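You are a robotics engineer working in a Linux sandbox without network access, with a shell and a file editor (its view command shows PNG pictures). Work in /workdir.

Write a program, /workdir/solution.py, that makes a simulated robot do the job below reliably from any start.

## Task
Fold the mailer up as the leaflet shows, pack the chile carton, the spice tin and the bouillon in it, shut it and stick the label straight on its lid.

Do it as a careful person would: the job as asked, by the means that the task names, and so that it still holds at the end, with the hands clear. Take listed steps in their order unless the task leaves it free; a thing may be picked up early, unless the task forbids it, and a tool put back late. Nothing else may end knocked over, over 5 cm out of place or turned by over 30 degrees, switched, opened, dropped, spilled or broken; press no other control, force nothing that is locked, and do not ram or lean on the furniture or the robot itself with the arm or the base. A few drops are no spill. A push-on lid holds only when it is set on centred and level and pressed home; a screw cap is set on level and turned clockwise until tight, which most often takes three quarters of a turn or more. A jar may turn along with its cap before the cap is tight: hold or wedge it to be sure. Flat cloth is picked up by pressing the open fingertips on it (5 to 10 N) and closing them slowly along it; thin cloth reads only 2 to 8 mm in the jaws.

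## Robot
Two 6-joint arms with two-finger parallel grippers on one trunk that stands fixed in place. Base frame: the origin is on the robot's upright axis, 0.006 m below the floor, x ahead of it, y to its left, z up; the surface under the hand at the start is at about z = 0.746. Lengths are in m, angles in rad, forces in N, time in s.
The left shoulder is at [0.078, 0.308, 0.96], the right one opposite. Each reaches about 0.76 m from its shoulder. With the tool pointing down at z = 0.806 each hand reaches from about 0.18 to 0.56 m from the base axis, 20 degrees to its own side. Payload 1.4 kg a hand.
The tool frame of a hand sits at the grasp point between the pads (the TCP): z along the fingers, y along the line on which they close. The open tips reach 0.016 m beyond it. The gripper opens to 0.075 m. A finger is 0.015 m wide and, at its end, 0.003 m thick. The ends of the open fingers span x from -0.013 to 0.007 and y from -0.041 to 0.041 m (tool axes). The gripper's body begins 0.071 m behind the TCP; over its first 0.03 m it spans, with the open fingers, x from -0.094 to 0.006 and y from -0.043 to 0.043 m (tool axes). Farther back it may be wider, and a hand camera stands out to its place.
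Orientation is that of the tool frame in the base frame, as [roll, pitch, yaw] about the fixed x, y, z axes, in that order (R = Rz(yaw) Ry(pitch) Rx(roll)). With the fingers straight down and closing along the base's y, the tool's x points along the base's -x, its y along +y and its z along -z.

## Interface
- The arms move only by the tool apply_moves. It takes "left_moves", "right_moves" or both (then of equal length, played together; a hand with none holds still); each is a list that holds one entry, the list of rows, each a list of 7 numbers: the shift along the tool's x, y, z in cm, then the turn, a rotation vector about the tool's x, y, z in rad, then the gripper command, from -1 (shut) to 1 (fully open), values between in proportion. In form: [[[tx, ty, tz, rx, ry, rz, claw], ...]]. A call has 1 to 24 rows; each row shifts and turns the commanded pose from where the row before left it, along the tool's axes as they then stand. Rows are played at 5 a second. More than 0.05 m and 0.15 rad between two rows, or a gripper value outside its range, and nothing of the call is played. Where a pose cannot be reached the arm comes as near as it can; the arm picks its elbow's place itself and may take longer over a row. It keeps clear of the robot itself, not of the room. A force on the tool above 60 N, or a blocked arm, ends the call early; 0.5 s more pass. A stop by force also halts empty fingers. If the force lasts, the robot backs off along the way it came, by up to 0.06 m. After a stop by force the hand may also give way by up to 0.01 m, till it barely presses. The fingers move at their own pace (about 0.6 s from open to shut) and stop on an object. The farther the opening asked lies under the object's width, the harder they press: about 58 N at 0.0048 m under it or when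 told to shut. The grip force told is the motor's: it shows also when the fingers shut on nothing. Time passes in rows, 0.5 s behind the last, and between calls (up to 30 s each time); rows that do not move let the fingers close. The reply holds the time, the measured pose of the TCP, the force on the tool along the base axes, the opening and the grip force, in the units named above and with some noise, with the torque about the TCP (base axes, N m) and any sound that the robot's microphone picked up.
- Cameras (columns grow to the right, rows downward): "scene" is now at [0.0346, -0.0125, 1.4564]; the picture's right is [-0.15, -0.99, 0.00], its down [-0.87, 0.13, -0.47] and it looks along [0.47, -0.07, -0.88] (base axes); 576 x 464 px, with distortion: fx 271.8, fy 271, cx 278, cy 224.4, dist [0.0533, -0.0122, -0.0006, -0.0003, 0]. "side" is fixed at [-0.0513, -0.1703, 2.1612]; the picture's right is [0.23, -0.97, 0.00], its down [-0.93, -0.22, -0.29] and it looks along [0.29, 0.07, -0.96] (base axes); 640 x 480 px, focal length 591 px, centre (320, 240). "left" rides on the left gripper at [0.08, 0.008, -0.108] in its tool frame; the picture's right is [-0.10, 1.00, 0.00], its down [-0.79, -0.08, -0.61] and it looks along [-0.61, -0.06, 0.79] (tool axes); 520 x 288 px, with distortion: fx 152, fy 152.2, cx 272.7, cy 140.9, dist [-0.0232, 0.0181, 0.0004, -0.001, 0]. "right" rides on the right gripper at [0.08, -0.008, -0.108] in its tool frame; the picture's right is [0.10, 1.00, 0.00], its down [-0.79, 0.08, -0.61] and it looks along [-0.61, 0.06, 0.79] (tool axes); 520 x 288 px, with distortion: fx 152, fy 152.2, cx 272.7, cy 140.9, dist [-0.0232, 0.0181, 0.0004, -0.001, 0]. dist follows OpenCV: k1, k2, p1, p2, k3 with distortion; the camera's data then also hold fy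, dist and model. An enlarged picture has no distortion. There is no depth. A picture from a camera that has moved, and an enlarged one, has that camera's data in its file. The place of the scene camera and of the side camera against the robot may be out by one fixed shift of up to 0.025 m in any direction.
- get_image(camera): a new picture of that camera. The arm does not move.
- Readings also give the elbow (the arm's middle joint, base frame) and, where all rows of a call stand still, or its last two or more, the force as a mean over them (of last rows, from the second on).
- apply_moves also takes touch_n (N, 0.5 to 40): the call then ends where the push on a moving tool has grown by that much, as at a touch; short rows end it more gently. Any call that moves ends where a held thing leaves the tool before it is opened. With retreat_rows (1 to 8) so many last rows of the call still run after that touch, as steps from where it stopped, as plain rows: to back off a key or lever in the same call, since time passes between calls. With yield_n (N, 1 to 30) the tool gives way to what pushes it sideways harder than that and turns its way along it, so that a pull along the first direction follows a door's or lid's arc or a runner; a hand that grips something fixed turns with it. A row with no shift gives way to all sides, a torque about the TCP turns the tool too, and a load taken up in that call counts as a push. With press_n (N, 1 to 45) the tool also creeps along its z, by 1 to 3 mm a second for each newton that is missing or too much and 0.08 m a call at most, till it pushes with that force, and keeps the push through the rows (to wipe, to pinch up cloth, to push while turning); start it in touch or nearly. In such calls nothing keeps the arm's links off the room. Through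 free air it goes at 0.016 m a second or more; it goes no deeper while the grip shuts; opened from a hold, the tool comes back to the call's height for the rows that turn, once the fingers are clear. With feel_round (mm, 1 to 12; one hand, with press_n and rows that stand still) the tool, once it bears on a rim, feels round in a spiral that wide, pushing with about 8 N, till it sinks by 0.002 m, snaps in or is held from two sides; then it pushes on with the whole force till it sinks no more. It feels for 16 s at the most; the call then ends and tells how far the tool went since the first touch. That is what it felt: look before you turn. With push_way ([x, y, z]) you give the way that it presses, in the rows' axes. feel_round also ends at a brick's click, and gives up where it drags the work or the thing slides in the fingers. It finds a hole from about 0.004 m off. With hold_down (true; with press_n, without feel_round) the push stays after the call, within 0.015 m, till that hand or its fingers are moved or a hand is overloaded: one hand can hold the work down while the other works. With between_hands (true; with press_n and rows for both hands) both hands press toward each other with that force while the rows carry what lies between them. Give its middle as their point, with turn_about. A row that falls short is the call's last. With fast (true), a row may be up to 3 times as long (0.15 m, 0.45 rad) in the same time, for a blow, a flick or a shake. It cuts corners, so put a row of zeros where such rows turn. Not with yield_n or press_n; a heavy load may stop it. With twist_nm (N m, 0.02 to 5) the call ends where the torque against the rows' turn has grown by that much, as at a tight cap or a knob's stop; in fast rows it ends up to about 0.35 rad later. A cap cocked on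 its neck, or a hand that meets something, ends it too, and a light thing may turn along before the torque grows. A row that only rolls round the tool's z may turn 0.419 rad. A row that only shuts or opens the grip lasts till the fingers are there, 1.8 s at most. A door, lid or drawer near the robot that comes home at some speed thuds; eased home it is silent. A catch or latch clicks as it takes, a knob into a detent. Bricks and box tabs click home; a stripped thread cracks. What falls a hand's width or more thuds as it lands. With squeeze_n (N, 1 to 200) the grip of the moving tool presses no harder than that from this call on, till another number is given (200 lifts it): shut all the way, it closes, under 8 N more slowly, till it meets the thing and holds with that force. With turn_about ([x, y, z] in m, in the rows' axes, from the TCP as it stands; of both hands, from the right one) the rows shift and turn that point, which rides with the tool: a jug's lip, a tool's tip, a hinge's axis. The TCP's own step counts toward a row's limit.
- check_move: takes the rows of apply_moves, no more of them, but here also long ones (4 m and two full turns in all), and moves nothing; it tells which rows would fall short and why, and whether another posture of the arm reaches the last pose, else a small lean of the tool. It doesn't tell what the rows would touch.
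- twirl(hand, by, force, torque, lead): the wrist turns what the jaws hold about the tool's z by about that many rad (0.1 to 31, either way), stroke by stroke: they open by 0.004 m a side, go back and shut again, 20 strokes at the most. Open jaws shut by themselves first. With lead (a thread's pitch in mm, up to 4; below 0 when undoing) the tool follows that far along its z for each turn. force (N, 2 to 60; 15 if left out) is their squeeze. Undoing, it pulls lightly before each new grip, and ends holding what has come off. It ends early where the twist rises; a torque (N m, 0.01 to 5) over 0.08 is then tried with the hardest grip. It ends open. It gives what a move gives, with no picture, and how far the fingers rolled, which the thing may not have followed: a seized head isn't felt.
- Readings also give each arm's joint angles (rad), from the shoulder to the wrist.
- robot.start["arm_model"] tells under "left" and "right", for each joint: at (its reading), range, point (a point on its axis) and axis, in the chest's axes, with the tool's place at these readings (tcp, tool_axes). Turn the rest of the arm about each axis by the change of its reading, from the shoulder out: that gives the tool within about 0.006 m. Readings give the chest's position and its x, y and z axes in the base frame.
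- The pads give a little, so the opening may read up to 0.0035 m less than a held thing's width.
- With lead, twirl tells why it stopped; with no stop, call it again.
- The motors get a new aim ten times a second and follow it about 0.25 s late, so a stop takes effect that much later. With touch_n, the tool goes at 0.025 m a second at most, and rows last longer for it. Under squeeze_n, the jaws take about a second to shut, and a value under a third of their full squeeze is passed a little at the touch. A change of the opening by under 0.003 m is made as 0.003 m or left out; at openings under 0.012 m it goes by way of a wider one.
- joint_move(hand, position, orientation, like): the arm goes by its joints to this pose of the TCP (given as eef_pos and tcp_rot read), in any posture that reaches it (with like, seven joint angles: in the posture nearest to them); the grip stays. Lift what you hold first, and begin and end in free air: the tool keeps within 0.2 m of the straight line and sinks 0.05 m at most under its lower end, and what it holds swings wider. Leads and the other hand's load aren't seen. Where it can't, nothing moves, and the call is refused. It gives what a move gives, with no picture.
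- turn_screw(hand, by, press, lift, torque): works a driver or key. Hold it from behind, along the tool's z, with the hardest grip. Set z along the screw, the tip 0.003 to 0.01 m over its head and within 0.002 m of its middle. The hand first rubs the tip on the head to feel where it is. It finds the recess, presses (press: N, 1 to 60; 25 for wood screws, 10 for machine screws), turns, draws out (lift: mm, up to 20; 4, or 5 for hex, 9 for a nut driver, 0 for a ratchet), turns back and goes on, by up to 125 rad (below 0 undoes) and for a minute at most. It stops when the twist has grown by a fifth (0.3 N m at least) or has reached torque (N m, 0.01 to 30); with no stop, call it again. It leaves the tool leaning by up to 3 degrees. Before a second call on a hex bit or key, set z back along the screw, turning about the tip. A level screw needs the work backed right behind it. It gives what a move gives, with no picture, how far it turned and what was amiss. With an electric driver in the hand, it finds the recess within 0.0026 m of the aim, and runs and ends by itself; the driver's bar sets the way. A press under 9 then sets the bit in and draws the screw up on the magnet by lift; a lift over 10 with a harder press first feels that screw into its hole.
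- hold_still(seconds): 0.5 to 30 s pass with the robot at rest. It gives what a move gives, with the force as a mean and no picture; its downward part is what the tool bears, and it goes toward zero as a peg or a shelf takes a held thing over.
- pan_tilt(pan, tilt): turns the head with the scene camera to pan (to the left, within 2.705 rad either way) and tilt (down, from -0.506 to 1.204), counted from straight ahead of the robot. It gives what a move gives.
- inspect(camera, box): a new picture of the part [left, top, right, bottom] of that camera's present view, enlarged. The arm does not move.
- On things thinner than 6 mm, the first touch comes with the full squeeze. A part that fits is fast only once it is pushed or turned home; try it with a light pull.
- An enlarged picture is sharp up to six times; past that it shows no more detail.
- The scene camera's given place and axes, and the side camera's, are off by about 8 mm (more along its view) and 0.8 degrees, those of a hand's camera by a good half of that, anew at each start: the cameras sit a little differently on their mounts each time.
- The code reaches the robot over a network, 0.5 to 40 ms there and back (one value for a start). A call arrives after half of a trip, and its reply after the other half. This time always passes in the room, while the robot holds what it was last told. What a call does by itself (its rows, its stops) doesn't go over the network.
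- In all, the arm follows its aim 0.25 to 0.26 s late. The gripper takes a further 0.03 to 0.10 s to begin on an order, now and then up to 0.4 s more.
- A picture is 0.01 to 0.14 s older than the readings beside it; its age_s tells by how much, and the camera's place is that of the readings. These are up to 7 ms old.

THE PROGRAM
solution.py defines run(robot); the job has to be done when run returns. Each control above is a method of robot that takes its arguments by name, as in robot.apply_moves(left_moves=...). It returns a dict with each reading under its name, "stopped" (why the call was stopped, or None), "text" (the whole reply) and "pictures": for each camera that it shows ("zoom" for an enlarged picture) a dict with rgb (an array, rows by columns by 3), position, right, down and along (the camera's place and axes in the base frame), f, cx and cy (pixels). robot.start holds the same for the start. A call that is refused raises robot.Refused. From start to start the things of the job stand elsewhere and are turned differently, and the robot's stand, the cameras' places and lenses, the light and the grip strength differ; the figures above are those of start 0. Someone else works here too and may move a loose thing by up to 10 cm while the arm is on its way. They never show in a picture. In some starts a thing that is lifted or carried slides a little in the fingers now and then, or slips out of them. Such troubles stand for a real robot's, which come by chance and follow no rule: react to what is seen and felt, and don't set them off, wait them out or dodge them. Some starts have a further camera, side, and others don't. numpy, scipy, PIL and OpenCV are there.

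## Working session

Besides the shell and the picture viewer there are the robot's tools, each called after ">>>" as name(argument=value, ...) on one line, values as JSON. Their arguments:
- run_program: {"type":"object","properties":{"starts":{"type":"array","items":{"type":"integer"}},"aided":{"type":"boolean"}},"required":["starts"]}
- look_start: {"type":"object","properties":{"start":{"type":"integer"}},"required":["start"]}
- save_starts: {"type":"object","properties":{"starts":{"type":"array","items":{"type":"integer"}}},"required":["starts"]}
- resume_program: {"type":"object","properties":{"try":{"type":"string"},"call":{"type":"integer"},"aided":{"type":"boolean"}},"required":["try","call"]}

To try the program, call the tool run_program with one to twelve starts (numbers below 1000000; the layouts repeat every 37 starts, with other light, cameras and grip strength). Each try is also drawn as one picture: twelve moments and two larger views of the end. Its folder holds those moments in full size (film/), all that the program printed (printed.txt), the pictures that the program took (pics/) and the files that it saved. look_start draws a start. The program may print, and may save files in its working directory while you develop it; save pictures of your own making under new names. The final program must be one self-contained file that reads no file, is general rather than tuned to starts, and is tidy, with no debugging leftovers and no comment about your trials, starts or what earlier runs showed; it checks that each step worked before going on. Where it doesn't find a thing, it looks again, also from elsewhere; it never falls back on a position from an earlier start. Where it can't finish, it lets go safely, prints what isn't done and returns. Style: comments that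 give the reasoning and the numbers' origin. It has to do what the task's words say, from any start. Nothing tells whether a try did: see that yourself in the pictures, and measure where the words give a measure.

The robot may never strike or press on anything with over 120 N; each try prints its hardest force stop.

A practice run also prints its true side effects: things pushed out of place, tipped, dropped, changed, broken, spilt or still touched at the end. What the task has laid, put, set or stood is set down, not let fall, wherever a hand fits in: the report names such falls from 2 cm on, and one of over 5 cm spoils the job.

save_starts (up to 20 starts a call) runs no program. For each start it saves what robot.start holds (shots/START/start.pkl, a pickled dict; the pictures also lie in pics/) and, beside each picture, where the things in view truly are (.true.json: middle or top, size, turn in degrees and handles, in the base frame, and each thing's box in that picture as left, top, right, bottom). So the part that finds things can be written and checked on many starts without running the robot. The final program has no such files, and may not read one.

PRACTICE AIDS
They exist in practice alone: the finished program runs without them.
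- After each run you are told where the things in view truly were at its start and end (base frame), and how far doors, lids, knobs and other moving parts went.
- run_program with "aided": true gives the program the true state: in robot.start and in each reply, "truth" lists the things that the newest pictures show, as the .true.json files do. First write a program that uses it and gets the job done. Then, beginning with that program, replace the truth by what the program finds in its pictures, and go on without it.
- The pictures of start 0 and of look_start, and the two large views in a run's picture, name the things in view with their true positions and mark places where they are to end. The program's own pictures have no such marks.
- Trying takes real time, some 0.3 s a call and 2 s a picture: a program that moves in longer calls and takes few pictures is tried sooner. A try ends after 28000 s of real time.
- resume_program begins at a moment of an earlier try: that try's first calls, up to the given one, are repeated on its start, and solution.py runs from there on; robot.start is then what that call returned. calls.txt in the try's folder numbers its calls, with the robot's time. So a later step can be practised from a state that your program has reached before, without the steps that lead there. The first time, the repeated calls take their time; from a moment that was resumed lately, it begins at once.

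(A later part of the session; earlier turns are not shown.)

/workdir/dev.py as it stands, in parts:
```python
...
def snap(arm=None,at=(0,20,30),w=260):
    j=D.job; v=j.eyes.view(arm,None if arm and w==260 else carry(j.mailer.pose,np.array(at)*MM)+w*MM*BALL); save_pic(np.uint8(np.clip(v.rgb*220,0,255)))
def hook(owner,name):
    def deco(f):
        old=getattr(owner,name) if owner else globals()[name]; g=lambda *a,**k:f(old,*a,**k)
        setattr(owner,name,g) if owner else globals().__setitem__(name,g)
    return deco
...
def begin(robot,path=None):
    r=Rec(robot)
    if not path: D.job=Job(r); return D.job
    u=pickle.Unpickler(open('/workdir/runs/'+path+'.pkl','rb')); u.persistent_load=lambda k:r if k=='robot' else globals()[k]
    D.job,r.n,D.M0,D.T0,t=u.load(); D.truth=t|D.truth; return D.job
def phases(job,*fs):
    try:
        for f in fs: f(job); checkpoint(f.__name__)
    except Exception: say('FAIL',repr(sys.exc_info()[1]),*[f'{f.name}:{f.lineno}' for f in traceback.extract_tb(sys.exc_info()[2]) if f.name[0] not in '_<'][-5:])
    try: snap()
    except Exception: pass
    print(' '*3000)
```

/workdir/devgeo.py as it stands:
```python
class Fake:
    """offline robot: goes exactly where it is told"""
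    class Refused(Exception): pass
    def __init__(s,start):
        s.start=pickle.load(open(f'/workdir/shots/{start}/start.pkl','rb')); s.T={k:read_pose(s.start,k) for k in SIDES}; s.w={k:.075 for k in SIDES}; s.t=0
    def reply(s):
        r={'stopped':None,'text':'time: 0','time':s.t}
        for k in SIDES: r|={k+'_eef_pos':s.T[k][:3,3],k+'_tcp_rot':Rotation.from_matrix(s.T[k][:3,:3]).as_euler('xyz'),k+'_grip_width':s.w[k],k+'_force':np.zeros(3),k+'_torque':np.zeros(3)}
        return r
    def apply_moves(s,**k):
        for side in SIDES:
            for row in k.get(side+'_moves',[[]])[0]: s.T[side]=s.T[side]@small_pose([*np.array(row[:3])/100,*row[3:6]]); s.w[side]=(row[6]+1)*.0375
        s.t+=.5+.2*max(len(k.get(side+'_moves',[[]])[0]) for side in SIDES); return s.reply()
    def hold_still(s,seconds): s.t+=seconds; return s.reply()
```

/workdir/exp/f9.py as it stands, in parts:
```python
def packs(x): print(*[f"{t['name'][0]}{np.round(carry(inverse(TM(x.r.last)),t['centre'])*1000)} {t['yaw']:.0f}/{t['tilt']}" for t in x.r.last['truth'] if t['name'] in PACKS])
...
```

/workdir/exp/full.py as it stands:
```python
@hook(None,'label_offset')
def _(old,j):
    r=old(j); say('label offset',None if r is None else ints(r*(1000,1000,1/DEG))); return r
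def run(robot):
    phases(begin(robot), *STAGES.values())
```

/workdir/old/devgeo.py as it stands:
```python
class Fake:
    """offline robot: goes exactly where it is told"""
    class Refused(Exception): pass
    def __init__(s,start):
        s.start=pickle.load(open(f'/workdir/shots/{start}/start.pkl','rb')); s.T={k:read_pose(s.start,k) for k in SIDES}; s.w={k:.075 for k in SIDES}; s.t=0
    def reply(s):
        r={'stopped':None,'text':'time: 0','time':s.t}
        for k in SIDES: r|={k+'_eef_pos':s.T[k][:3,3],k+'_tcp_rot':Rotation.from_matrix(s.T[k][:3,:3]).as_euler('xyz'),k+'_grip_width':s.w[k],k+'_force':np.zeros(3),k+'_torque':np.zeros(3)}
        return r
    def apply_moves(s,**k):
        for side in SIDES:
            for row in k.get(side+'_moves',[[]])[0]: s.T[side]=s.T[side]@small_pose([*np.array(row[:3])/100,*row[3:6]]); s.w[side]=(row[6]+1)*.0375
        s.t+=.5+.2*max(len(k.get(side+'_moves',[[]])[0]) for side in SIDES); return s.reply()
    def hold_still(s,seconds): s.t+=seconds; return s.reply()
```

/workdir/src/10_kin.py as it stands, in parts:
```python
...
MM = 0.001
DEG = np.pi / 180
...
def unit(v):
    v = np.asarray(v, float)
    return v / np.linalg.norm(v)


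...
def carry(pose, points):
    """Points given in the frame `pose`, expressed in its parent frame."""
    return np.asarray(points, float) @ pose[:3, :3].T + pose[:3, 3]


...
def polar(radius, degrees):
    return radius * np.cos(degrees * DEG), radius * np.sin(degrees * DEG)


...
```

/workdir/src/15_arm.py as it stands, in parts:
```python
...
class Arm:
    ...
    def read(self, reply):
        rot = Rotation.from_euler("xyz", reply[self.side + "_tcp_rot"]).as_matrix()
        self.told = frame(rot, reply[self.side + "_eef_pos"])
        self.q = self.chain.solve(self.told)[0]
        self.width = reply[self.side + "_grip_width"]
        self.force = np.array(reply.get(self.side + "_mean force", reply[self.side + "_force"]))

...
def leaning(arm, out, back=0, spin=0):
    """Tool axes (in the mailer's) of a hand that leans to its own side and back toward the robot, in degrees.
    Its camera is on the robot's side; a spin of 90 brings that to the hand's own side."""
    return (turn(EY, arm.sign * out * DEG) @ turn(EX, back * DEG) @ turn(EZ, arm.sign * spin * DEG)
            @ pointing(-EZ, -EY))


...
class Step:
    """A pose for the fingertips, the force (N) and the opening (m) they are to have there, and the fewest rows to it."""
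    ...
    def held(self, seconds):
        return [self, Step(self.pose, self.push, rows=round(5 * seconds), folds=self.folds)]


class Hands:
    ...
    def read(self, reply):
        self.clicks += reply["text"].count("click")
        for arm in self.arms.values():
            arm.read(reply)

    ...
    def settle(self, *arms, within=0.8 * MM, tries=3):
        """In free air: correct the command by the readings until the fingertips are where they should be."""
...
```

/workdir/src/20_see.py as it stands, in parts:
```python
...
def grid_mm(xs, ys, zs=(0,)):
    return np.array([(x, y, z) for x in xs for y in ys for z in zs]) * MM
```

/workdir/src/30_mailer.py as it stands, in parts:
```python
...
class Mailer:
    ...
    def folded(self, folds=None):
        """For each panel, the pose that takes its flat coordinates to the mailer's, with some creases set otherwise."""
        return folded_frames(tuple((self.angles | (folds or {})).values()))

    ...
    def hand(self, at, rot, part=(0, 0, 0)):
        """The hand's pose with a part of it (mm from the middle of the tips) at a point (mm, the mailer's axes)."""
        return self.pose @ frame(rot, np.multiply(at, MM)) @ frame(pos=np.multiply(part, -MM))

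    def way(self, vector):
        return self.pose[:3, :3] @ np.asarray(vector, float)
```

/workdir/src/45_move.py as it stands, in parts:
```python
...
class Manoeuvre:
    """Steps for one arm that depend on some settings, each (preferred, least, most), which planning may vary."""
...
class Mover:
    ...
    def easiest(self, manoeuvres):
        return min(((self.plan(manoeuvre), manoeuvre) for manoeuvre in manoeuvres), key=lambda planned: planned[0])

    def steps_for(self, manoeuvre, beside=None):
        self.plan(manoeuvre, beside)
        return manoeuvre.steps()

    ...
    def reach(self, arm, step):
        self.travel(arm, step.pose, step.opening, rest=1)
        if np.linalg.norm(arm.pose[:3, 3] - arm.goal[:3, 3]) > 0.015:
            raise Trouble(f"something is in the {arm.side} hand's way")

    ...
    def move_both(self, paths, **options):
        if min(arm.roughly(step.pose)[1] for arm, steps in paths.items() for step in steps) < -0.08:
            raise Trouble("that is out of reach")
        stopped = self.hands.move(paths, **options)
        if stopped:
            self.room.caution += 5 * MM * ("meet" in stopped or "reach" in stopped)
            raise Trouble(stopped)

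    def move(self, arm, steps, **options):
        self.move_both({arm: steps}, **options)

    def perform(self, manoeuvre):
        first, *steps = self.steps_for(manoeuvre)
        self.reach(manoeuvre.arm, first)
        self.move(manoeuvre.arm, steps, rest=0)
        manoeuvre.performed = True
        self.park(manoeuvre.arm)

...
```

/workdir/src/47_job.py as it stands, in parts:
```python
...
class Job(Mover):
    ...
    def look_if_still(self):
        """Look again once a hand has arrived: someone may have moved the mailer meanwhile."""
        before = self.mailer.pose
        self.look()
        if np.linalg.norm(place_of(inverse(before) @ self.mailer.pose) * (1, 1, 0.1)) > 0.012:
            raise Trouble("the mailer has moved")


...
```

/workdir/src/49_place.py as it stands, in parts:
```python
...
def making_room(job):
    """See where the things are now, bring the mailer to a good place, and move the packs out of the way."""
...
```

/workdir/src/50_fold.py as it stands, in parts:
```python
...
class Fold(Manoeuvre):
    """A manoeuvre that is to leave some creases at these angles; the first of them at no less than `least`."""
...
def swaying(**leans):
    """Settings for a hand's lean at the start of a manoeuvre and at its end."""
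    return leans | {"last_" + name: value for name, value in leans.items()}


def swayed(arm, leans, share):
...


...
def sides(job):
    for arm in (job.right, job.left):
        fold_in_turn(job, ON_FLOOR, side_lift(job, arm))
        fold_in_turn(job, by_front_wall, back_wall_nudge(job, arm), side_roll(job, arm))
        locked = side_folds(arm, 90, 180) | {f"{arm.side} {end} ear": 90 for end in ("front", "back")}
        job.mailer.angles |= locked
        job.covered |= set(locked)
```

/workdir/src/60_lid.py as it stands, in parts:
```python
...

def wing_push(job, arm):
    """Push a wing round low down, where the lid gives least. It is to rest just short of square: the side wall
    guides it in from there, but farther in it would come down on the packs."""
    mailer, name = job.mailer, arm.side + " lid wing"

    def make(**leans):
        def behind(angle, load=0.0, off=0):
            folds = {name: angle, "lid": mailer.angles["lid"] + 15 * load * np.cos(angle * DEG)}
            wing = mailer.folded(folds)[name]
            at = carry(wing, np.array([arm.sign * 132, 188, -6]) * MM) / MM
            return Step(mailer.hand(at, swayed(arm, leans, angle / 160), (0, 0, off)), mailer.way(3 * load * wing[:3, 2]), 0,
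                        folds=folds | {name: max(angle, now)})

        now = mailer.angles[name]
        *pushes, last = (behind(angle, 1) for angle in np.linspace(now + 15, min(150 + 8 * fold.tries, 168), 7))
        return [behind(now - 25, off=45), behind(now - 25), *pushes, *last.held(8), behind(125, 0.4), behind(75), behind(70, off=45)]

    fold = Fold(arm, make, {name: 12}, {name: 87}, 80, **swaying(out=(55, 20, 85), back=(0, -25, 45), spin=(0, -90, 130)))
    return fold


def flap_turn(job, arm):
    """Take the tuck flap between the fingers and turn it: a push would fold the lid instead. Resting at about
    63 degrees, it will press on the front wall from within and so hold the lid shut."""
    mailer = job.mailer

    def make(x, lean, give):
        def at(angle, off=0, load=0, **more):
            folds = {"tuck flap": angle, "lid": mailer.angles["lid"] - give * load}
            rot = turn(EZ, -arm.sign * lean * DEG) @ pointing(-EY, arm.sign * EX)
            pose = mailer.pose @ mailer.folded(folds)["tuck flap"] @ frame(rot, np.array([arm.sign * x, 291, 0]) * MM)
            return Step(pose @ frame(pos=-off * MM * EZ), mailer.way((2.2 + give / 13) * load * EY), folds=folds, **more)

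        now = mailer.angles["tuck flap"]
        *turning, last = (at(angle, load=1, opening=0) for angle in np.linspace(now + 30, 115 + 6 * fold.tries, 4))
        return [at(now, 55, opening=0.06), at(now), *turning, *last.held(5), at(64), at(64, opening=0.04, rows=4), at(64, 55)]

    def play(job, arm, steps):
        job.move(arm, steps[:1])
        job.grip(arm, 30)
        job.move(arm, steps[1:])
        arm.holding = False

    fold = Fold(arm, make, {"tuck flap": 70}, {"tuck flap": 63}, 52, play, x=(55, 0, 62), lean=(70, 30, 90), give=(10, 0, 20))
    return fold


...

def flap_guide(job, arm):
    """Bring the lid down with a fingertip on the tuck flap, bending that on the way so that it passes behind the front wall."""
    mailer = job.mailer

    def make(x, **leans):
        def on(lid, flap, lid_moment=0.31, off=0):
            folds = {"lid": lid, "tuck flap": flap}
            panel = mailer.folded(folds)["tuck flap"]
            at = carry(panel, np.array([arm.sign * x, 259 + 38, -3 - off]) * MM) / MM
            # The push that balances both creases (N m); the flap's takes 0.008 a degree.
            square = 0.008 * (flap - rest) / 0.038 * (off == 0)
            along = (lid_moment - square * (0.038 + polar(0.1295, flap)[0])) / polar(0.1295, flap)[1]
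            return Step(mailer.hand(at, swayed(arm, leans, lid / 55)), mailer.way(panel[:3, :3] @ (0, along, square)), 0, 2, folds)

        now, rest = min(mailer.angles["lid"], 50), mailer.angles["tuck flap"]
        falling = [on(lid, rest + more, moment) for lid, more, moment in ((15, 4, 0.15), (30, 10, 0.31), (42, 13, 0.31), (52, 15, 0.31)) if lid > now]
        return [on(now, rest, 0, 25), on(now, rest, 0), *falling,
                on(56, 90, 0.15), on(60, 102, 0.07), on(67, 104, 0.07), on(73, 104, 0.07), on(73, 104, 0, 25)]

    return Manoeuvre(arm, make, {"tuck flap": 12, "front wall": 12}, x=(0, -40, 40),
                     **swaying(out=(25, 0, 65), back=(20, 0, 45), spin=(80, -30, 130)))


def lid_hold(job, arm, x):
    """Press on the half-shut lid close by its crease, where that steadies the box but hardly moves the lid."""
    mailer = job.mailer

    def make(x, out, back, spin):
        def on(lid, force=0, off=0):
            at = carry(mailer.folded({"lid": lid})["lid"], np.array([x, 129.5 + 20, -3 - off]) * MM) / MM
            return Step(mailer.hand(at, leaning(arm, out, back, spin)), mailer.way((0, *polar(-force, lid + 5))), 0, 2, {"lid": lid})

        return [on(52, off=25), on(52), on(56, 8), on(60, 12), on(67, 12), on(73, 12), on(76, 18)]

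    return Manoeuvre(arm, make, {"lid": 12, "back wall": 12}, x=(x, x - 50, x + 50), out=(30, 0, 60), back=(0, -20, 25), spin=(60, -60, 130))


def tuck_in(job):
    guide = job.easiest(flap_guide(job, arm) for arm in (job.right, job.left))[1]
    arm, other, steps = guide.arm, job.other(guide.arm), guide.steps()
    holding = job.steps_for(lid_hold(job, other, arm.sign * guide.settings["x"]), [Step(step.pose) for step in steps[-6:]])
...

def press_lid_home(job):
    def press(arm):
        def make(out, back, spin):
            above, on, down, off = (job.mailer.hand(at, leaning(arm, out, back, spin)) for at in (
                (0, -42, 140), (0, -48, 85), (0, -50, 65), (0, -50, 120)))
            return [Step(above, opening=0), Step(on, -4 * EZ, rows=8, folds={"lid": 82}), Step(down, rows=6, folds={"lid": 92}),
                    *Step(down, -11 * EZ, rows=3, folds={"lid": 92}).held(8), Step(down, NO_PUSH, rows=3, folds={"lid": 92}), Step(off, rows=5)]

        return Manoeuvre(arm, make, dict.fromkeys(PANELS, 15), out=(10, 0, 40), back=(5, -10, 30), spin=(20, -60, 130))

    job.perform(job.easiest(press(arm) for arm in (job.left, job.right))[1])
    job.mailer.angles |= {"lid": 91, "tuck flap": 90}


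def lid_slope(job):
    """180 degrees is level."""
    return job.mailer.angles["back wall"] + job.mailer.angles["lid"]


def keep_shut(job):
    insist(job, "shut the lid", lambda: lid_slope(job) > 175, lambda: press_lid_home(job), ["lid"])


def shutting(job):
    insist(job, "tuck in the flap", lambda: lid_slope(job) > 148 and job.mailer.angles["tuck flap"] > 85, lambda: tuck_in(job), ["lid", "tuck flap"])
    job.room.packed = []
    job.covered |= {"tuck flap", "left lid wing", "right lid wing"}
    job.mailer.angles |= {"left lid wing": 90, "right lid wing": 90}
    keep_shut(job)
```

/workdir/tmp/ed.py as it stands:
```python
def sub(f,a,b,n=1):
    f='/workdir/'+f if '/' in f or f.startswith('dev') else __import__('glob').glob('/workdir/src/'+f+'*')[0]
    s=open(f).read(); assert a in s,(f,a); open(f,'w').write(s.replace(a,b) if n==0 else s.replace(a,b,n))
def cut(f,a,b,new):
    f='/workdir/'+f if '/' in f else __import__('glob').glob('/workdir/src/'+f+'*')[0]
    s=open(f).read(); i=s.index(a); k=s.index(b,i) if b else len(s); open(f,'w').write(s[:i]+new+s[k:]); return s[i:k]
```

```bash
cd /workdir && sed -n 110,189p src/40_eyes.py && cat tmp/hdr.py tmp/dry.py dry | head -90
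```

```text
def fit_mailer(view, mailer, creases, unsure):
    """Fit the mailer's place and some creases to a picture. `unsure` creases are first tried over their whole range.
    Gives the likeness and a new Mailer."""
    target, eye = view.coloured("mailer"), view.pose[:3, 3]

    def changed(changes):
        angles = dict(mailer.angles)
        for name, change in zip(creases, changes[3:]):
            # The two creases of a wall's top are only 7 mm apart, and share one angle.
            for part in {name, name.replace("inner wall", "wall top")}:
                angles[part] += change
        return Mailer(mailer.pose @ on_table(*changes[:3]), angles)

    def draw(changes, level):
        return view.paint(changed(changes).looks(eye), level)

    def misfit(changes):
        return np.sum(soft(wanted - weight * draw(changes, 3)) ** 2)

    steps = view.pixel_size(mailer.pose) / np.array([1, 1, 0.2] + [DEG * LEVERS.get(name, 0.07) for name in creases])
    spreads = np.array([0.005, 0.005, 0.03] + [2] * len(creases))
    weight, wanted = view.shrunk(view.open, 3), view.shrunk(target * view.open, 3)
    changes = fit_picture(view, target, draw, steps, spreads, (12, 6))
    for name in unsure:
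        index = 3 + creases.index(name)
        tried = np.tile(changes, (55, 1))
        tried[:-1, index] = np.linspace(-40 if "ear" in name else -5, 115, 54) - mailer.angles[name]
        changes = min(tried, key=misfit)
    changes = fit_picture(view, target, draw, steps, spreads, (6, 3, 2)[not unsure:], changes)
    return likeness(view, target, draw(changes, 3), 3), changed(changes)


class Eyes:
    """Takes pictures, with the cameras' errors taken out and with what is in the way marked."""

    def __init__(self, hands, room):
        self.hands, self.room = hands, room
        self.fix = NO_MOVE      # takes the scene camera's told pose to its true one
        self.whole = {}         # each camera's first whole picture

    def camera_pose(self, arm):
        return arm.pose @ arm.mount @ small_pose(arm.errors[MOUNT_ERROR]) if arm else self.fix @ self.whole["scene"].told

    def view(self, arm=None, points=None, wanted=()):
        """A picture from a hand or else the head; with points, an enlarged one of the part that holds them."""
        camera = arm.side if arm else "scene"
        whole = self.whole.get(camera)
        if points is None:
            picture = self.hands.robot.get_image(camera=camera)["pictures"][camera]
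        else:
            pixels = whole.project(points, self.camera_pose(arm))
            box = np.clip([pixels.min(0), pixels.max(0)], [(0, 0), (20, 20)], [whole.size - 20, whole.size])
            picture = self.hands.robot.inspect(camera=camera, box=box.astype(int).ravel().tolist())["pictures"]["zoom"]
        view = View(picture, whole and whole.white)
        self.whole.setdefault(camera, view)
        if arm and not whole:
            arm.mount = inverse(arm.told @ TIP) @ view.told
        view.pose = self.camera_pose(arm)
        return self.hide(view, wanted, arm)

    def hide(self, view, wanted, own=None):
        """Mark what the robot covers, and all things but the wanted ones."""
        shapes = [thing.corners(5 * MM + self.room.slack / 3) for name, thing in self.room.things.items() if name not in wanted]
        if own is None:
            shapes += [carry(self.room.mailer.pose, corners) for corners in self.room.packed]
            shapes += [grid_mm((0, 168), (y, y + 150), (920,)) for y in range(-450, 450, 150)]
            shapes += [carry(inverse(flap.back), PANELS[flap.name][3]) for flap in raised_flaps(self.room.mailer) if wanted]
        for arm in self.hands.arms.values():
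            points = carry(arm.pose, HAND_POINTS + arm.width * HAND_SPREAD)
            parts = [(points[finger], 2 * MM if arm is own else 5 * MM) for finger in FINGERS]
            if arm is not own:
                (balls, radii), (_, joints, axes) = arm_balls(arm, arm.q + arm.offsets), arm.chain.links(arm.q + arm.offsets)
                crook = joints[2] + 0.07 * unit(np.cross(joints[3] - joints[2], axes[2]))       # the forearm is L-shaped
                parts += [(points[FINGERS[1][-1] + 1:], 8 * MM), (balls[7:12], radii[7:12, None, None] + 0.012),
                          (np.array([crook, joints[3]]), 0.04), (np.array([crook, *joints[1:3]]), 0.045)]
            shapes += [around(middles, size + (arm is not own) * self.room.slack / 3) for middles, size in parts]
        view.open = 1 - view.paint([(shape, 1) for shape in shapes])
        return view


import glob,os
os.chdir('/workdir'); os.environ['OMP_NUM_THREADS']=os.environ['OPENBLAS_NUM_THREADS']='1'
exec(compile(''.join(open(f).read() for f in sorted(glob.glob('src/[0-9]*.py'))+['dev.py','devgeo.py','tmp/lay.py']),'solution.py','exec'))
D.dry=True
LF={n:(T[0] if isinstance(T,tuple) else T) for n,T in (lambda L:L.items() if isinstance(L,dict) else enumerate(L))(pickle.load(open('tmp/leaflets.pkl','rb')))}
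def _look(s,expected={}): s.mailer.angles|=expected
Job.look=_look; Job.find=lambda s,n:None; Job.recheck=lambda *a:where()!="bring_label"; Job.has_moved=lambda *a,**k:False
Eyes.view=lambda *a,**k:None
def fit_pack(v,n,b,free=0): return 1,b.pose
BOX={'front wall':87,'back wall':87}
for s in SIDES: BOX|={s+' front ear':90,s+' back ear':90,s+' outer wall':90,s+' wall top':90,s+' inner wall':90}
def fake(pos=(.42,0),yaw=-90,angles=None,n=None):
    j=D.job=Job(Rec(Fake(31))); j.room.slack=0; z=.74
    if n is not None:
        L=layout(n); z=L['mailer']['centre'][2]
        if pos is None: pos,yaw=L['mailer']['centre'][:2],L['mailer']['yaw']
        P=lambda k:frame(turn(EZ,L[k]['yaw']*DEG),L[k]['centre'])
        j.room.things={k:Block(P(k),PACKS[k]) for k in PACKS}|{'label feeder':Feeder(P('label')@inverse(LABEL_ON_FEEDER),FEEDER_SIZE),'leaflet':Block(LF[n]@LEAFLET_FACE@frame(pos=(0,.15,-.04)),(.43,.31,.1))}
    j.mailer.pose=on_table(*pos,yaw*DEG,z); j.mailer.angles|=angles or {}; j.room.table=z-.0015
    j.hands.move({a:Step(j.rest_pose(a),opening=0) for a in (j.left,j.right)},by_joints=True); return j
def bare_table(j,arm):
    T=inverse(j.room.things['leaflet'].pose@inverse(LEAFLET_FACE@frame(pos=(0,.15,-.04)))); y=j.room.things['leaflet'].pose[1,3]
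    return lambda P:bool(np.all((P[:,1]<y+.95)&(P[:,1]>y-.2)&(P[:,0]>.2)))

@hook(Hands,'read')
def _(old,s,r):
    old(s,r)
    for a in s.arms.values(): a.q=a.aim
exec(open('/workdir/tmp/hdr.py').read()); exec(open('tmp/draw.py').read())
OUT=[]
def say(*a,**k):
    t=' '.join(' '.join(map(str,a)).split())
    if not t.startswith('plan'): OUT.append(t.replace('travel strain','T'))
print_=print
def print(*a): OUT.append(' '.join(map(str,a)))
def rep(s,m,beside):
    W=s.strains(m.arm,m.steps(),m.touch,beside)
    if sum(W.values())>13: say(m.make.__qualname__.split('.')[0],m.arm.side[0],*[f'{SHORT.get(k,k)}:{v:.0f}' for k,v in W.items() if v>3])
@hook(Mover,'steps_for')
def _(old,s,m,beside=None): st=old(s,m,beside); rep(s,m,beside); return st
@hook(Mover,'easiest')
def _(old,s,ms):
    c,m=old(s,ms)
    if 'pack_pick' not in m.make.__qualname__: rep(s,m,None)
    if 'label_tr' in m.make.__qualname__: say('L',m.arm.side[0],ints(m.settings.values()))
    return c,m
@hook(Mover,'grip')
def _(old,s,arm,force):
    old(s,arm,force); near=[k for k in PACKS if k in s.room.things and s.room.things[k].distance(arm.goal[:3,3])<.005]
    if near: arm.width=PACKS[near[0]][1]
@hook(None,'set_aside')
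def _(old,j,n,k): old(j,n,k); say('aside',n[0],ints(j.room.things[n].pose[:2,3],100))
@hook(Mover,'perform')
def _(old,s,m):
    old(s,m)
    if 'shove' in m.make.__qualname__: st=m.steps(); b=s.room.things[next(iter(m.touch))]; b.pose=shifted(b.pose,(st[2].pose-st[1].pose)[:3,3]*.7); say('SHOVE')
@hook(None,'slide_blank')
def _(old,j,g): old(j,g); say('slide',ints(g[j.left][0].at[:2]),'>',ints(place_of(j.mailer.pose)*(100,100,1/DEG)))
@hook(None,"insist")
def _(old,j,what,done,act,creases=(),tries=3):
    for _ in range(tries):
        if done(): return
        act(); j.withdraw(j.left,j.right)
    if not done(): raise Trouble(what)
@hook(None,'bring_label')
def _(old,j): old(j); j.labelled=np.zeros(3)
def label_offset(j): return getattr(j,'labelled',None)
def boxed(j):
    j.mailer.angles|=BOX; j.work_place=j.mailer.pose=choose_work_place(j,work_area(j.mailer)); say('at',ints(place_of(j.mailer.pose)*(100,100,1/DEG)))
def packed(j):
    boxed(j); [j.room.things.pop(k) for k in PACKS]
def shut(j):
    packed(j); j.mailer.angles|={'lid':91,'tuck flap':90,'left lid wing':90,'right lid wing':90}
ims=[]
for n in eval(sys.argv[1]):
    t=time.time(); j=fake(None,n=n); OUT.clear(); D.seen.clear(); T=j.mailer.pose
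    try:
        for f in eval(sys.argv[2]): f(j)
    except Trouble as e: OUT.append('FAIL '+str(e)+' @'+'/'.join(f.name for f in traceback.extract_tb(e.__traceback__) if f.name[0] not in '_<')[-70:])
    print_(n,'; '.join(dict.fromkeys(OUT)),f'{time.time()-t:.0f}s',flush=True); ims.append(draw(j,[(T,(255,0,0))],str(n),150))
if len(sys.argv)>3: sheet(ims,6)
#!/bin/bash
# ./dry "list of layouts" "[phases]" : offline dry run on two cores
python3 tmp/dry.py "list($1)[0::2]" "$2" > tmp/d0.txt 2>&1 & python3 tmp/dry.py "list($1)[1::2]" "$2" > tmp/d1.txt 2>&1; wait; cat tmp/d0.txt tmp/d1.txt | sort -n -s -k1,1 | cut -c1-${W:-250}
```

```bash
cd /workdir && W=170 ./lg 31 575 | head -70
```

```text
575 insist r56,-67,117 e-3,5,3 f0,-1,-1 |
== lid_flaps call 577 t1222 cpu29
582 tuck_in r0,43,216 e3,-1,0 f-2,4,1 | lid0.6
583 tuck_in r0,-4,198 e4,-1,1 f-2,4,2 | lid11 tuck72
584 tuck_in r0,-36,172 e10,-13,-12 f-2,2,0 | lid2.9 tuck64
585 tuck_in r0,-56,146 e11,-9,-10 f-2,2,0 |
586 tuck_in r0,-68,122 e10,-4,-7 f0,0,1 |
587 tuck_in travel | CAR410,79,748/-177/0 lid9
>> While trying to tuck in the flap: something is in the left hand's way.
588 insist l0,68,127 e5,2,9 f-1,-1,0 | lid6
590 insist r0,-68,152 e-3,3,9 f0,-1,-1 |
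592 look 0.97 B91-8 lid6+10
597 tuck_in r0,19,203 e4,2,1 f-2,3,2 | tuck73
598 tuck_in r0,-14,178 e4,-6,-4 f-2,2,3 | lid24 tuck87
599 tuck_in r0,-36,155 e4,-7,-5 f-2,2,3 | lid38 Rw87
600 tuck_in r0,-49,133 e4,-5,-4 f-2,1,2 | lid48 tuck91
602 tuck_in l0,62,79 e0,0,-4 f1,4,-1 |
603 tuck_in r0,-51,121 e5,1,-2 f0,-3,4 l0,61,78 e-3,-3,-7 f2,7,5 | lid51 tuck104
604 tuck_in r0,-48,107 e0,10,4 f0,-5,4 l0,60,77 e-5,-1,-7 f1,8,8 | lid47 tuck128
605 tuck_in r0,-51,92 e0,24,15 f0,-3,3 l0,58,75 e-6,2,-6 f1,7,9 | lid41 tuck136
606 tuck_in r0,-54,78 e-1,30,21 f0,-2,3 l0,57,73 e-6,5,-5 f1,6,9 | lid38
607 tuck_in r0,-78,83 e-1,4,2 f-2,2,0 l0,57,73 e-9,8,-11 f2,5,9 | MAI411,25,738/-87/0 CAR409,79,748/-177/0 TIN414,22,748/0/0 lid28 tuck76
608 tuck_in travel | TIN414,22,748/1/0 BOU410,-36,747/5/0 Rw84
609 insist l0,57,103 e-2,5,-1 f0,1,-1 | MAI410,25,738/-87/0 CAR408,80,748/-177/0
611 look 0.97 B91-14 lid28+19 tuck76-13
615 tuck_in r0,-31,167 e1,-4,1 f0,-1,2 | tuck84
616 tuck_in r0,-38,146 e2,-6,-6 f0,-1,3 | lid38 tuck99 Rw87
618 tuck_in l0,70,79 e-1,-1,-1 f1,4,-1 |
619 tuck_in r0,-39,131 e1,3,-2 f0,-2,3 l0,68,78 e-3,-7,-6 f1,6,5 | tuck116
620 tuck_in r0,-37,118 e-1,19,10 f0,-3,4 l0,67,77 e-3,-7,-6 f1,7,9 | lid34 tuck136
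621 tuck_in r0,-42,102 e0,37,21 f0,-2,3 l0,65,76 e-5,-1,-9 f2,6,7 | lid26 tuck143 Rw84
622 tuck_in r0,-46,89 e0,43,27 f0,-2,3 l0,64,74 e-7,2,-11 f2,6,7 | lid23
623 tuck_in r0,-70,96 e-2,7,8 f-2,2,-1 l0,63,73 e-7,1,-13 f2,7,13 | tuck82
625 insist l0,63,103 e-1,6,0 f0,0,-2 |
627 look 0.97 B91-20 lid23+28 tuck82-83
FAIL Trouble('could not tuck in the flap') phases:2607 shutting:2323 insist:1343
```

```bash
cd /workdir && W=130 ./lg 31 444 575 | grep -v "travel |\s*$" | head -120
```

```text
445 recheck label feeder None True 1.00 err 0,2,0/-0
place 41,0,-88
446 by_front_wall travel | MAI407,21,738/-91/0 CAR409,76,748/180/0 TIN410,17,748/-3/0 BOU403,-40,747/1/0 LAB389,-405,811/-94/0 FEE
447 by_front_wall l-25,-68,36 e-1,-2,1 f0,0,2 |
448 by_front_wall l-25,-68,36 e1,-1,1 f0,0,2 w2.6/34 |
449 by_front_wall l-24,-67,37 e-3,-4,-3 f-1,-1,14 w2.6/34 |
451 attempt travel | CAR408,76,748/180/0
452 play r47,69,224 e0,1,1 f1,1,2 |
453 play r47,69,224 e0,0,0 f1,0,1 w2.3/30 |
456 play r102,35,210 e0,0,3 f-1,2,-1 | CAR409,76,748/180/0 lid-1.8 tuck63
458 attempt travel | CAR408,76,748/180/0
settings 55,0,0,55,23,0
461 play r126,90,121 e0,2,2 f0,1,1 |
463 play r132,49,119 e4,-9,-12 f1,4,-1 | Rw11
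464 play r127,37,117 e-4,-12,-6 f1,3,-1 |
466 play r117,29,118 e-5,-12,-3 f2,2,-1 | TIN410,18,748/-3/0
467 play r103,28,122 e3,-7,-6 f5,2,-2 | MAI407,21,738/-90/0 CAR409,76,748/180/0 BOU403,-39,747/2/0 Rw14
469 play r87,33,125 e-4,-2,1 f2,2,-1 | MAI409,23,738/-89/0 CAR410,78,748/-179/0 TIN413,20,748/-1/0 BOU408,-38,747/3/0 Rw5
470 play r72,43,127 e7,5,-4 f4,1,-1 | lid-6 Rw-4
471 play r60,57,126 e8,10,-3 f3,-3,1 | MAI410,23,738/-89/0 Rw-20
474 play r60,57,126 e7,10,-2 f2,-4,1 |
475 play r74,36,125 e-1,9,3 f0,2,0 | lid-3.6 Rw-8
476 play r108,32,123 e1,1,-2 f-1,-3,0 | Rw-3.8
477 play r148,25,148 e2,2,-3 f0,0,-1 |
479 insist l-24,-67,122 e3,6,4 f0,0,-1 | MAI409,23,738/-89/0 CAR409,78,748/-179/0 lid-1.1
482 recheck label feeder None True 0.91 err 0,2,0/-0
484 by_front_wall l-25,-67,36 e-5,-4,-1 f0,-1,1 |
485 by_front_wall l-25,-67,36 e-1,0,0 f0,0,1 w2.6/34 | CAR409,78,748/-178/0
486 by_front_wall l-26,-67,36 e-2,-4,-3 f1,0,12 w2.6/34 |
settings 55,0,0,55,28,0
489 play r124,93,120 e1,0,-6 f1,5,-1 |
490 play r132,52,120 e2,-2,-7 f2,6,-1 | CAR409,78,748/-179/0 Rw28
491 play r128,38,118 e-4,-14,-6 f1,3,-1 | Rw11
492 play r117,30,118 e-8,-12,0 f2,3,0 |
493 play r102,28,122 e2,-6,-4 f4,2,-2 | CAR409,78,748/-178/0
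494 play r85,34,126 e-3,-2,1 f1,2,-1 | MAI411,24,738/-88/0 CAR410,79,748/-177/0 TIN415,21,748/0/0 BOU410,-36,747/4/0 lid-4 Rw5
495 play r69,47,127 e4,6,0 f3,0,0 | TIN415,22,748/0/0 BOU411,-36,747/5/0 Rw-6
496 play r57,63,125 e9,9,1 f3,-3,2 | lid-9 Rw-12
498 play r57,63,125 e9,10,1 f2,-3,2 | CAR410,80,748/-177/0
499 play r74,36,125 e-1,4,4 f-1,2,-1 | lid-1.7 Rw-2.7
500 play r108,32,123 e2,1,-1 f-1,-3,0 |
501 play r147,24,148 e2,1,-2 f0,0,-2 |
503 insist l-26,-67,121 e3,4,3 f0,1,-1 | BOU411,-36,747/4/0
506 recheck label feeder None True 0.95 err 0,2,0/-0
508 by_front_wall l-25,-67,36 e-5,-5,1 f-1,0,1 |
509 by_front_wall l-25,-67,36 e0,-1,1 f0,0,1 w2.6/34 | MAI411,25,738/-87/0 CAR409,80,748/-177/0 TIN414,22,748/0/0 BOU410,-36,747/5
510 by_front_wall l-25,-68,37 e-2,-4,-3 f-1,-1,12 w2.6/34 | MAI410,25,738/-87/0
settings 55,0,0,55,35,0
513 play r125,93,120 e1,-1,-6 f1,5,0 |
514 play r132,51,120 e2,-3,-8 f2,6,-1 | Rw30
515 play r127,37,117 e-5,-12,-6 f1,3,-1 | Rw11
516 play r115,29,119 e-8,-12,1 f1,3,-1 |
517 play r99,28,123 e-8,-7,3 f1,2,-1 | MAI411,25,738/-87/0 Rw8
518 play r81,37,127 e0,-1,-2 f2,2,-2 | Rw5
519 play r65,51,127 e4,6,2 f2,-1,2 | TIN414,22,748/1/0 lid-6 Rw-5
520 play r55,68,123 e7,4,-2 f2,-4,2 | lid-9 Rw-9
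522 play r55,68,123 e6,4,-2 f1,-4,2 |
523 play r74,36,125 e-1,2,5 f-1,2,-1 | lid-1.3 Rw-2.2
524 play r108,32,123 e1,1,-2 f0,-3,1 |
525 play r147,21,148 e1,1,-1 f0,0,-1 |
527 insist l-25,-67,122 e5,6,3 f0,0,-2 |
530 recheck label feeder None True 0.93 err 0,2,0/-0
532 by_front_wall l-25,-67,36 e-4,-5,-2 f0,1,1 |
533 by_front_wall l-25,-67,36 e0,0,-1 f0,0,1 w2.3/34 | BOU411,-36,747/5/0
534 by_front_wall l-25,-67,35 e-2,-3,-3 f0,0,15 w2.3/34 |
settings 55,0,22,55,36,6
537 play r125,93,120 e0,1,-4 f1,5,-1 |
538 play r132,51,120 e0,-2,-5 f1,6,0 | Rw30
539 play r127,37,118 e2,-14,-9 f3,3,-1 | Rw41
540 play r115,29,119 e-1,-15,-8 f3,2,-1 | Rw61
541 play r98,29,123 e-4,-14,-8 f2,2,-2 | Rw83
542 play r80,37,127 e-3,-12,-8 f1,1,-2 | Rw100
543 play r64,52,127 e-3,-11,-8 f1,-3,1 | lid-13 Rw121
544 play r54,70,123 e-7,-16,-8 f0,-6,1 | Rw141
546 play r54,70,123 e-7,-16,-8 f-1,-6,1 |
547 play r74,36,125 e-3,-7,-5 f-1,1,-2 | Rw110
548 play r108,32,123 e1,4,1 f0,-3,0 | Rw84
549 play r147,21,148 e1,0,-2 f0,-1,-2 |
551 insist l-25,-67,120 e3,2,2 f0,0,-1 | lid1.0
554 recheck label feeder None True 0.97 err 0,2,0/-0
556 by_front_wall r55,-67,36 e4,-6,-4 f0,1,2 |
557 by_front_wall r55,-67,36 e1,-1,-4 f0,0,1 w2.3/34 |
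558 by_front_wall r56,-67,32 e4,0,-2 f0,-1,17 w2.3/34 |
settings 58,10,11,74,18,44
561 play l-129,83,121 e2,1,2 f-1,0,1 |
562 play l-131,42,117 e2,-1,-4 f-1,5,-1 | MAI410,25,738/-87/0 CAR407,80,749/-176/0 TIN413,23,748/1/0 BOU410,-35,748/5/0 Lw35
563 play l-124,32,116 e0,-2,-2 f-2,4,-2 | Lw52
564 play l-114,26,118 e0,-2,1 f-3,3,-1 | Lw67
565 play l-100,26,121 e2,-1,2 f-3,3,-1 | CAR408,80,748/-176/0 BOU410,-35,747/5/0 Lw87
566 play l-85,32,125 e-2,3,1 f-4,0,1 | MAI411,24,738/-87/0 CAR410,80,748/-177/0 TIN415,22,748/0/0 BOU411,-36,747/5/0 Lw104
567 play l-71,42,127 e-2,1,-2 f-3,-3,1 | lid-5 Lw132
568 play l-60,55,126 e-1,3,-1 f-2,-4,2 | tuck60 Lw159
570 play l-60,55,126 e-1,4,0 f-2,-4,1 |
571 play l-74,34,124 e2,4,3 f0,2,-2 | lid-3.0 Lw126
572 play l-108,29,122 e1,2,3 f1,-1,-1 | Lw95
573 play l-151,20,140 e0,0,0 f1,0,-2 |
574 attempt travel | lid-1.4
575 insist r56,-67,117 e-3,5,3 f0,-1,-1 |
== lid_flaps call 577 t1222 cpu29
```

```bash
cd /workdir
cat > tmp/e1.py <<'E'
exec(open('tmp/ed.py').read())
cut('60','def wing_push','def flap_turn','''def wing_push(job, arm):
    """Push a wing round by its middle. It is to rest just short of square: the side wall guides it in from there,
    but farther in it would come down on the packs."""
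    mailer, name = job.mailer, arm.side + " lid wing"

    def make(**leans):
        def behind(angle, load=0.0, off=0):
            folds = {name: angle, "lid": mailer.angles["lid"] + 5 * load * np.cos(angle * DEG)}
            wing = mailer.folded(folds)[name]
            at = carry(wing, np.array([arm.sign * 129, 207, -6]) * MM) / MM
            return Step(mailer.hand(at, swayed(arm, leans, angle / 160), (0, 0, off)), mailer.way(1.3 * load * wing[:3, 2]), 0,
                        folds=folds | {name: max(angle, now)})

        now = mailer.angles[name]
        farthest = 150 + 8 * min(fold.tries, 2) * (now > 60)
        *pushes, last = (behind(angle, angle / 150) for angle in np.linspace(now + 15, farthest, 7))
        return [behind(now - 25, off=45), behind(now - 25), *pushes, *last.held(8), behind(125, 0.4), behind(75), behind(70, off=45)]

    fold = Fold(arm, make, {name: 12}, {name: 87}, 80, **swaying(out=(55, 20, 85), back=(0, -25, 45), spin=(0, -90, 130)))
    return fold


''')
cut('60','def flap_guide','def press_lid_home','''def flap_guide(job, arm):
    """Bring the lid half down with a fingertip on the tuck flap: from there it can press nearly straight down, so that
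    the box stays put. Once the other hand has the lid, it slides on and bends the flap to pass behind the front wall."""
    mailer = job.mailer

    def make(x, **leans):
        def on(lid, flap, beyond, push=(0, 0), off=0):
            folds = {"lid": lid, "tuck flap": flap}
            frames = mailer.folded(folds)
            at = carry(frames["tuck flap"], np.array([arm.sign * x, 259 + beyond, -3 - off]) * MM) / MM
            return Step(mailer.hand(at, swayed(arm, leans, lid / 55)), mailer.way(frames["lid"][:3, 1:3] @ push), 0, 3, folds)

        now, rest = min(mailer.angles["lid"], 45), mailer.angles["tuck flap"]
        falling = [on(lid, rest + 12, 22, (-3.3, min(lid - now, 30) / 25)) for lid in np.linspace(now, 47, 4)]
        # The flap's end comes level with the wall at 64 degrees of the lid, and has to be bent by 103 by then.
        return [on(now, rest, 22, off=25), on(now, rest, 22), *falling, on(54, rest + 14, 35, (-2, 0.3)), on(56, 90, 44, (-2.5, 0)),
                on(56, 113, 44, (-3.5, -1.5)), on(68, 112, 38, (-3.5, -1.5)), on(70, 100, 25, off=22)]

    return Manoeuvre(arm, make, {"tuck flap": 12, "front wall": 12}, x=(20, -30, 50),
                     **swaying(out=(25, 0, 65), back=(20, 0, 45), spin=(80, -30, 130)))


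def lid_press(job, arm):
    """Take over the half-shut lid at its middle, and push it on."""
    mailer = job.mailer

    def make(x, out, back, spin):
        def on(lid, force=0, off=0):
            at = carry(mailer.folded({"lid": lid})["lid"], np.array([arm.sign * x, 129.5 + 60, -3 - off]) * MM) / MM
            return Step(mailer.hand(at, leaning(arm, out, back, spin)), mailer.way((0, *polar(-force, lid + 10))), 0, 3, {"lid": lid})

        return [on(45, off=25), on(45), on(54, 4), on(56, 4), on(56, 4), on(68, 5), on(70, 5), on(85, 8)]

    return Manoeuvre(arm, make, {"lid": 12}, x=(30, -20, 70), out=(30, 0, 65), back=(0, -20, 25), spin=(60, -60, 130))


def tuck_in(job):
    making_room(job)
    guide = job.easiest(flap_guide(job, arm) for arm in (job.right, job.left))[1]
    arm, other, steps = guide.arm, job.other(guide.arm), guide.steps()
    presses = job.steps_for(lid_press(job, other), [Step(step.pose) for step in steps[5:]])
    job.reach(arm, steps[0])
    job.look_if_still()
    job.hands.settle(arm)
    job.move(arm, steps[1:6])
    job.mailer.angles |= steps[5].folds
    job.reach(other, presses[0])
    job.move(other, presses[1:2])
    job.push_along({arm: steps[6:-1], other: presses[2:-2]})
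    job.move(arm, steps[-1:])
    job.move(other, presses[-1:])
    job.mailer.angles |= {"lid": 80, "tuck flap": 95}
    job.steadying = other


''')
sub('60','''lambda: lid_slope(job) > 148 and job.mailer.angles["tuck flap"] > 85, lambda: tuck_in(job), ["lid", "tuck flap"])''','''lambda: job.mailer.angles["lid"] > 66, lambda: tuck_in(job), ["lid", "tuck flap"])''')
sub('60','''def shutting(job):
''','''def shutting(job):
    # Unless the flap holds it from within, the lid springs back to about 50 degrees.
''')
cut('60','def lid_slope','def keep_shut','')
sub('60','lid_slope(job) > 175','job.mailer.angles["lid"] > 86')
sub('60','on(68, 5), on(70, 5), on(85, 8)','on(68, 5), on(85, 9)')
sub('60','presses[2:-2]','presses[2:-1]')
sub('45','''    def perform(self''','''    def push_along(self, paths):
        """Take steps against springs of uncertain force. A hand that falls short pushes harder from then on, by
        the 0.2 N a mm with which the arms give way."""
        more = np.zeros(len(paths))
        for steps in zip(*paths.values()):
            for _ in range(3):
                self.move_both({arm: [Step(step.pose, step.push + extra * unit(step.push), rows=step.rows)]
                                for arm, step, extra in zip(paths, steps, more)})
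                short = np.array([(step.pose - arm.pose)[:3, 3] @ unit(step.push) for arm, step in zip(paths, steps)]) / MM
                if short.max() < 2.5:
                    break
                more += 0.2 * np.clip(short, 0, 8)

    def perform(self''')
sub('50','''        job.covered |= set(locked)
''','''        job.covered |= set(locked)
    job.mailer.angles |= {"front wall": 90, "back wall": 90}
    job.covered |= {"front wall", "back wall"}
''')
E
python3 tmp/e1.py; grep -n "lid_slope\|covered" src/*.py; cat src/65_label.py
```

```text
src/47_job.py:12:        self.covered = set()        # creases that no longer show
src/47_job.py:72:        creases = [name for name in PANELS if name in standing - self.covered and "wall top" not in name]
src/50_fold.py:387:        job.covered |= set(locked)
src/50_fold.py:389:    job.covered |= {"front wall", "back wall"}
src/60_lid.py:134:    job.covered |= {"tuck flap", "left lid wing", "right lid wing"}
# ----------------------------------------------------------------- the label

LABEL_PLACE = (10, 2)       # its middle on the lid (mm), from the leaflet's view from above
LID_TOP = 65


def lid_frame(mailer):
    """The mailer's frame as the shut lid has it: the back wall may lean a little."""
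    return mailer.pose @ mailer.folded()["lid"] @ inverse(mailer.folded({"back wall": 90, "lid": 90})["lid"])


def label_transfer(job, arm, camera):
    """Take the label by its overhang, peel it off, set its far edge on the lid, and swing the rest down about that.
    The hand comes from the label's front, or slanting from a side; `camera` tells on which side its camera is."""
    label = job.room.things["label feeder"].pose @ LABEL_ON_FEEDER

    def make(slant, bend, low):
        def taking(share, opening, clear=0):
            """Near the robot the hand cannot come level: then the lower finger bends the overhang up to meet the other."""
            run, rise = polar(36, share * bend)
            edge = frame(turn(EX, -bend * DEG), np.array([0, -14 - run - clear, rise + clear / 4]) * MM)
            return Step(label @ edge @ frame(pos=opening / 2 * EZ) @ grip, None, opening, 3)

        def laying(pitch, chord, up=0):
            run, rise = polar(86, chord)
            tip = np.array([LABEL_PLACE[0], LABEL_PLACE[1] + 50 - run, LID_TOP + rise + up]) * MM
            return Step(lid @ frame(turn(EX, -pitch * DEG), tip) @ frame(pos=-0.013 * EY) @ grip, rows=4)

        lid = lid_frame(job.mailer)
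        grip = frame(turn(EZ, slant * DEG) @ pointing(EY, camera * EX), np.array([slant / 6, 13 - abs(slant) / 18, 0]) * MM)
        opened = laying(low, 7).pose @ inverse(grip) @ frame(pos=0.008 * EZ) @ grip
        return [taking(0, 0.056, 30), taking(-0.1, 0.056, 2), taking(0.5, 0.045), taking(0.9, 0.025), taking(1, 0),
                Step(shifted(taking(1, 0).pose, 0.11 * EZ), rows=12),
                laying(62, 70, 25), laying(62, 70), laying((62 + low) / 2, 50), laying(low, 28), laying(low, 7),
                Step(opened, opening=0.018, rows=3), Step(shifted(opened, job.mailer.way((0, -0.045, 0.01))), rows=5)]

    return Manoeuvre(arm, make, {"label feeder": 0, "lid": 10}, slant=(0, *sorted((-25 * camera, 80 * camera))), bend=(20, 10, 70), low=(32, 28, 62))


def label_pin(job, arm):
    """Hold the laid label down, or it would come off with the finger that its glue has touched."""
    def make(x, out, back, spin):
        above, on = (Mailer(lid_frame(job.mailer)).hand((LABEL_PLACE[0] + arm.sign * x, LABEL_PLACE[1] + 36, LID_TOP + z),
                                                        leaning(arm, out, back, spin)) for z in (25, 1))
        return [Step(above, opening=0), Step(on, rows=4), Step(on, -9 * EZ, rows=3)]

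    return Manoeuvre(arm, make, {"lid": 30}, x=(10, 0, 25), out=(40, 10, 65), back=(0, -20, 20), spin=(40, -60, 130))


def label_dabbing(job, arm):
    """Press the label on all along with both fingertips."""
    def make(back):
        steps = []
        for y in np.linspace(43, -43, 7):
            above, on = (Mailer(lid_frame(job.mailer)).hand((LABEL_PLACE[0], LABEL_PLACE[1] + y, LID_TOP + z), leaning(arm, 0, back)) for z in (9, 0))
            steps += [Step(above, rows=2), Step(on, rows=2), *Step(on, -10 * EZ, rows=3).held(0.8), Step(above, NO_PUSH, rows=3)]
        return [Step(shifted(steps[0].pose, 0.03 * EZ), opening=0.036), *steps]

    return Manoeuvre(arm, make, {"lid": 30}, back=(3, 0, 20))


def bring_label(job):
    job.find("label feeder")
    job.park(job.left, job.right)
    things, feeder = job.room.things, job.room.things["label feeder"]
    things["label feeder"] = Block(feeder.pose, FEEDER_SIZE)        # for this plan the label is no obstacle
    transfer = job.easiest(label_transfer(job, arm, camera) for arm in (job.right, job.left) for camera in (1, -1))[1]
    things["label feeder"] = feeder
    arm, other, steps = transfer.arm, job.other(transfer.arm), transfer.steps()
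    job.travel(arm, steps[0].pose, steps[0].opening, rest=2)
    job.hands.settle(arm)
    if job.has_moved("label feeder", within=6 * MM):
        raise Trouble("the feeder has moved")
    job.move(arm, steps[1:2])
    job.move(arm, steps[2:4])
    job.move(arm, steps[4:5], rest=5, squeeze_n=20)
    job.move(arm, steps[5:6])
    job.reach(arm, steps[6])
    if job.recheck("label feeder"):
        raise Trouble("the label has stayed on the feeder")
    job.look()
    steps = transfer.steps()
    job.move(arm, steps[6:7])
    job.hands.settle(arm)
    job.move(arm, steps[7:11])
    above, *pinning = job.steps_for(label_pin(job, other), steps[10:])
    job.reach(other, above)
    job.steadying = other
    job.move(other, pinning)
    job.move(arm, steps[11:12])
    job.move(arm, steps[12:])
    job.park(arm)


def label_offset(job):
    """How far (m, m, rad) the label on the lid is from its place; None if there is none."""
    place = lid_frame(job.mailer) @ frame(pos=np.array([*LABEL_PLACE, LID_TOP]) * MM)
    lid = carry(lid_frame(job.mailer), grid_mm((-88, 88), (-60, 63), (LID_TOP,)))
    view = job.eyes.view(points=around(lid, 0.02))
    view.open *= view.paint([(lid, 1)])
    match, label = fit_shape(view, 1 - view.coloured("mailer"), place, LABEL_CORNERS)
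    return place_of(inverse(place) @ label) if match > 0.7 else None


def labelling(job):
    insist(job, "lay the label on the lid", lambda: label_offset(job) is not None, lambda: bring_label(job), tries=4)
    dabbing = job.easiest(label_dabbing(job, arm) for arm in (job.left, job.right))[1]
    insist(job, "press the label on", lambda: dabbing.performed, lambda: job.perform(dabbing), ["lid"])
    keep_shut(job)
    offset = label_offset(job)
    if offset is None or np.linalg.norm(offset[:2]) > 0.015 or abs(offset[2]) > 8 * DEG:
        raise Trouble("the label does not sit straight in its place")
```

```bash
cd /workdir && cat > exp/k5.py <<'E'
exec(open('/workdir/exp/full.py').read())
def run(robot):
    j=begin(robot,'060_start31/packing'); j.room.packed=[grid_mm((-85,85),(-50,55),(0,22))]
    j.mailer.angles |= {"front wall": 90, "back wall": 90}; j.covered |= {"front wall", "back wall"}
    @hook(Mover,'push_along')
    def _(old,s,p): snap(); old(s,p); snap()
    phases(j, lid_flaps, shutting, labelling)
E
./dry "[31,6,3,0]" "[packed,lid_flaps,shutting]"; ./mk exp/k5.py
```

```text
0 place 41,0,-88; at 41,0,-88 14s
3 place 41,0,-88; at 41,0,-88 15s
6 place 41,0,-88; at 41,0,-88 16s
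31 place 41,0,-88; at 41,0,-88 16s
```

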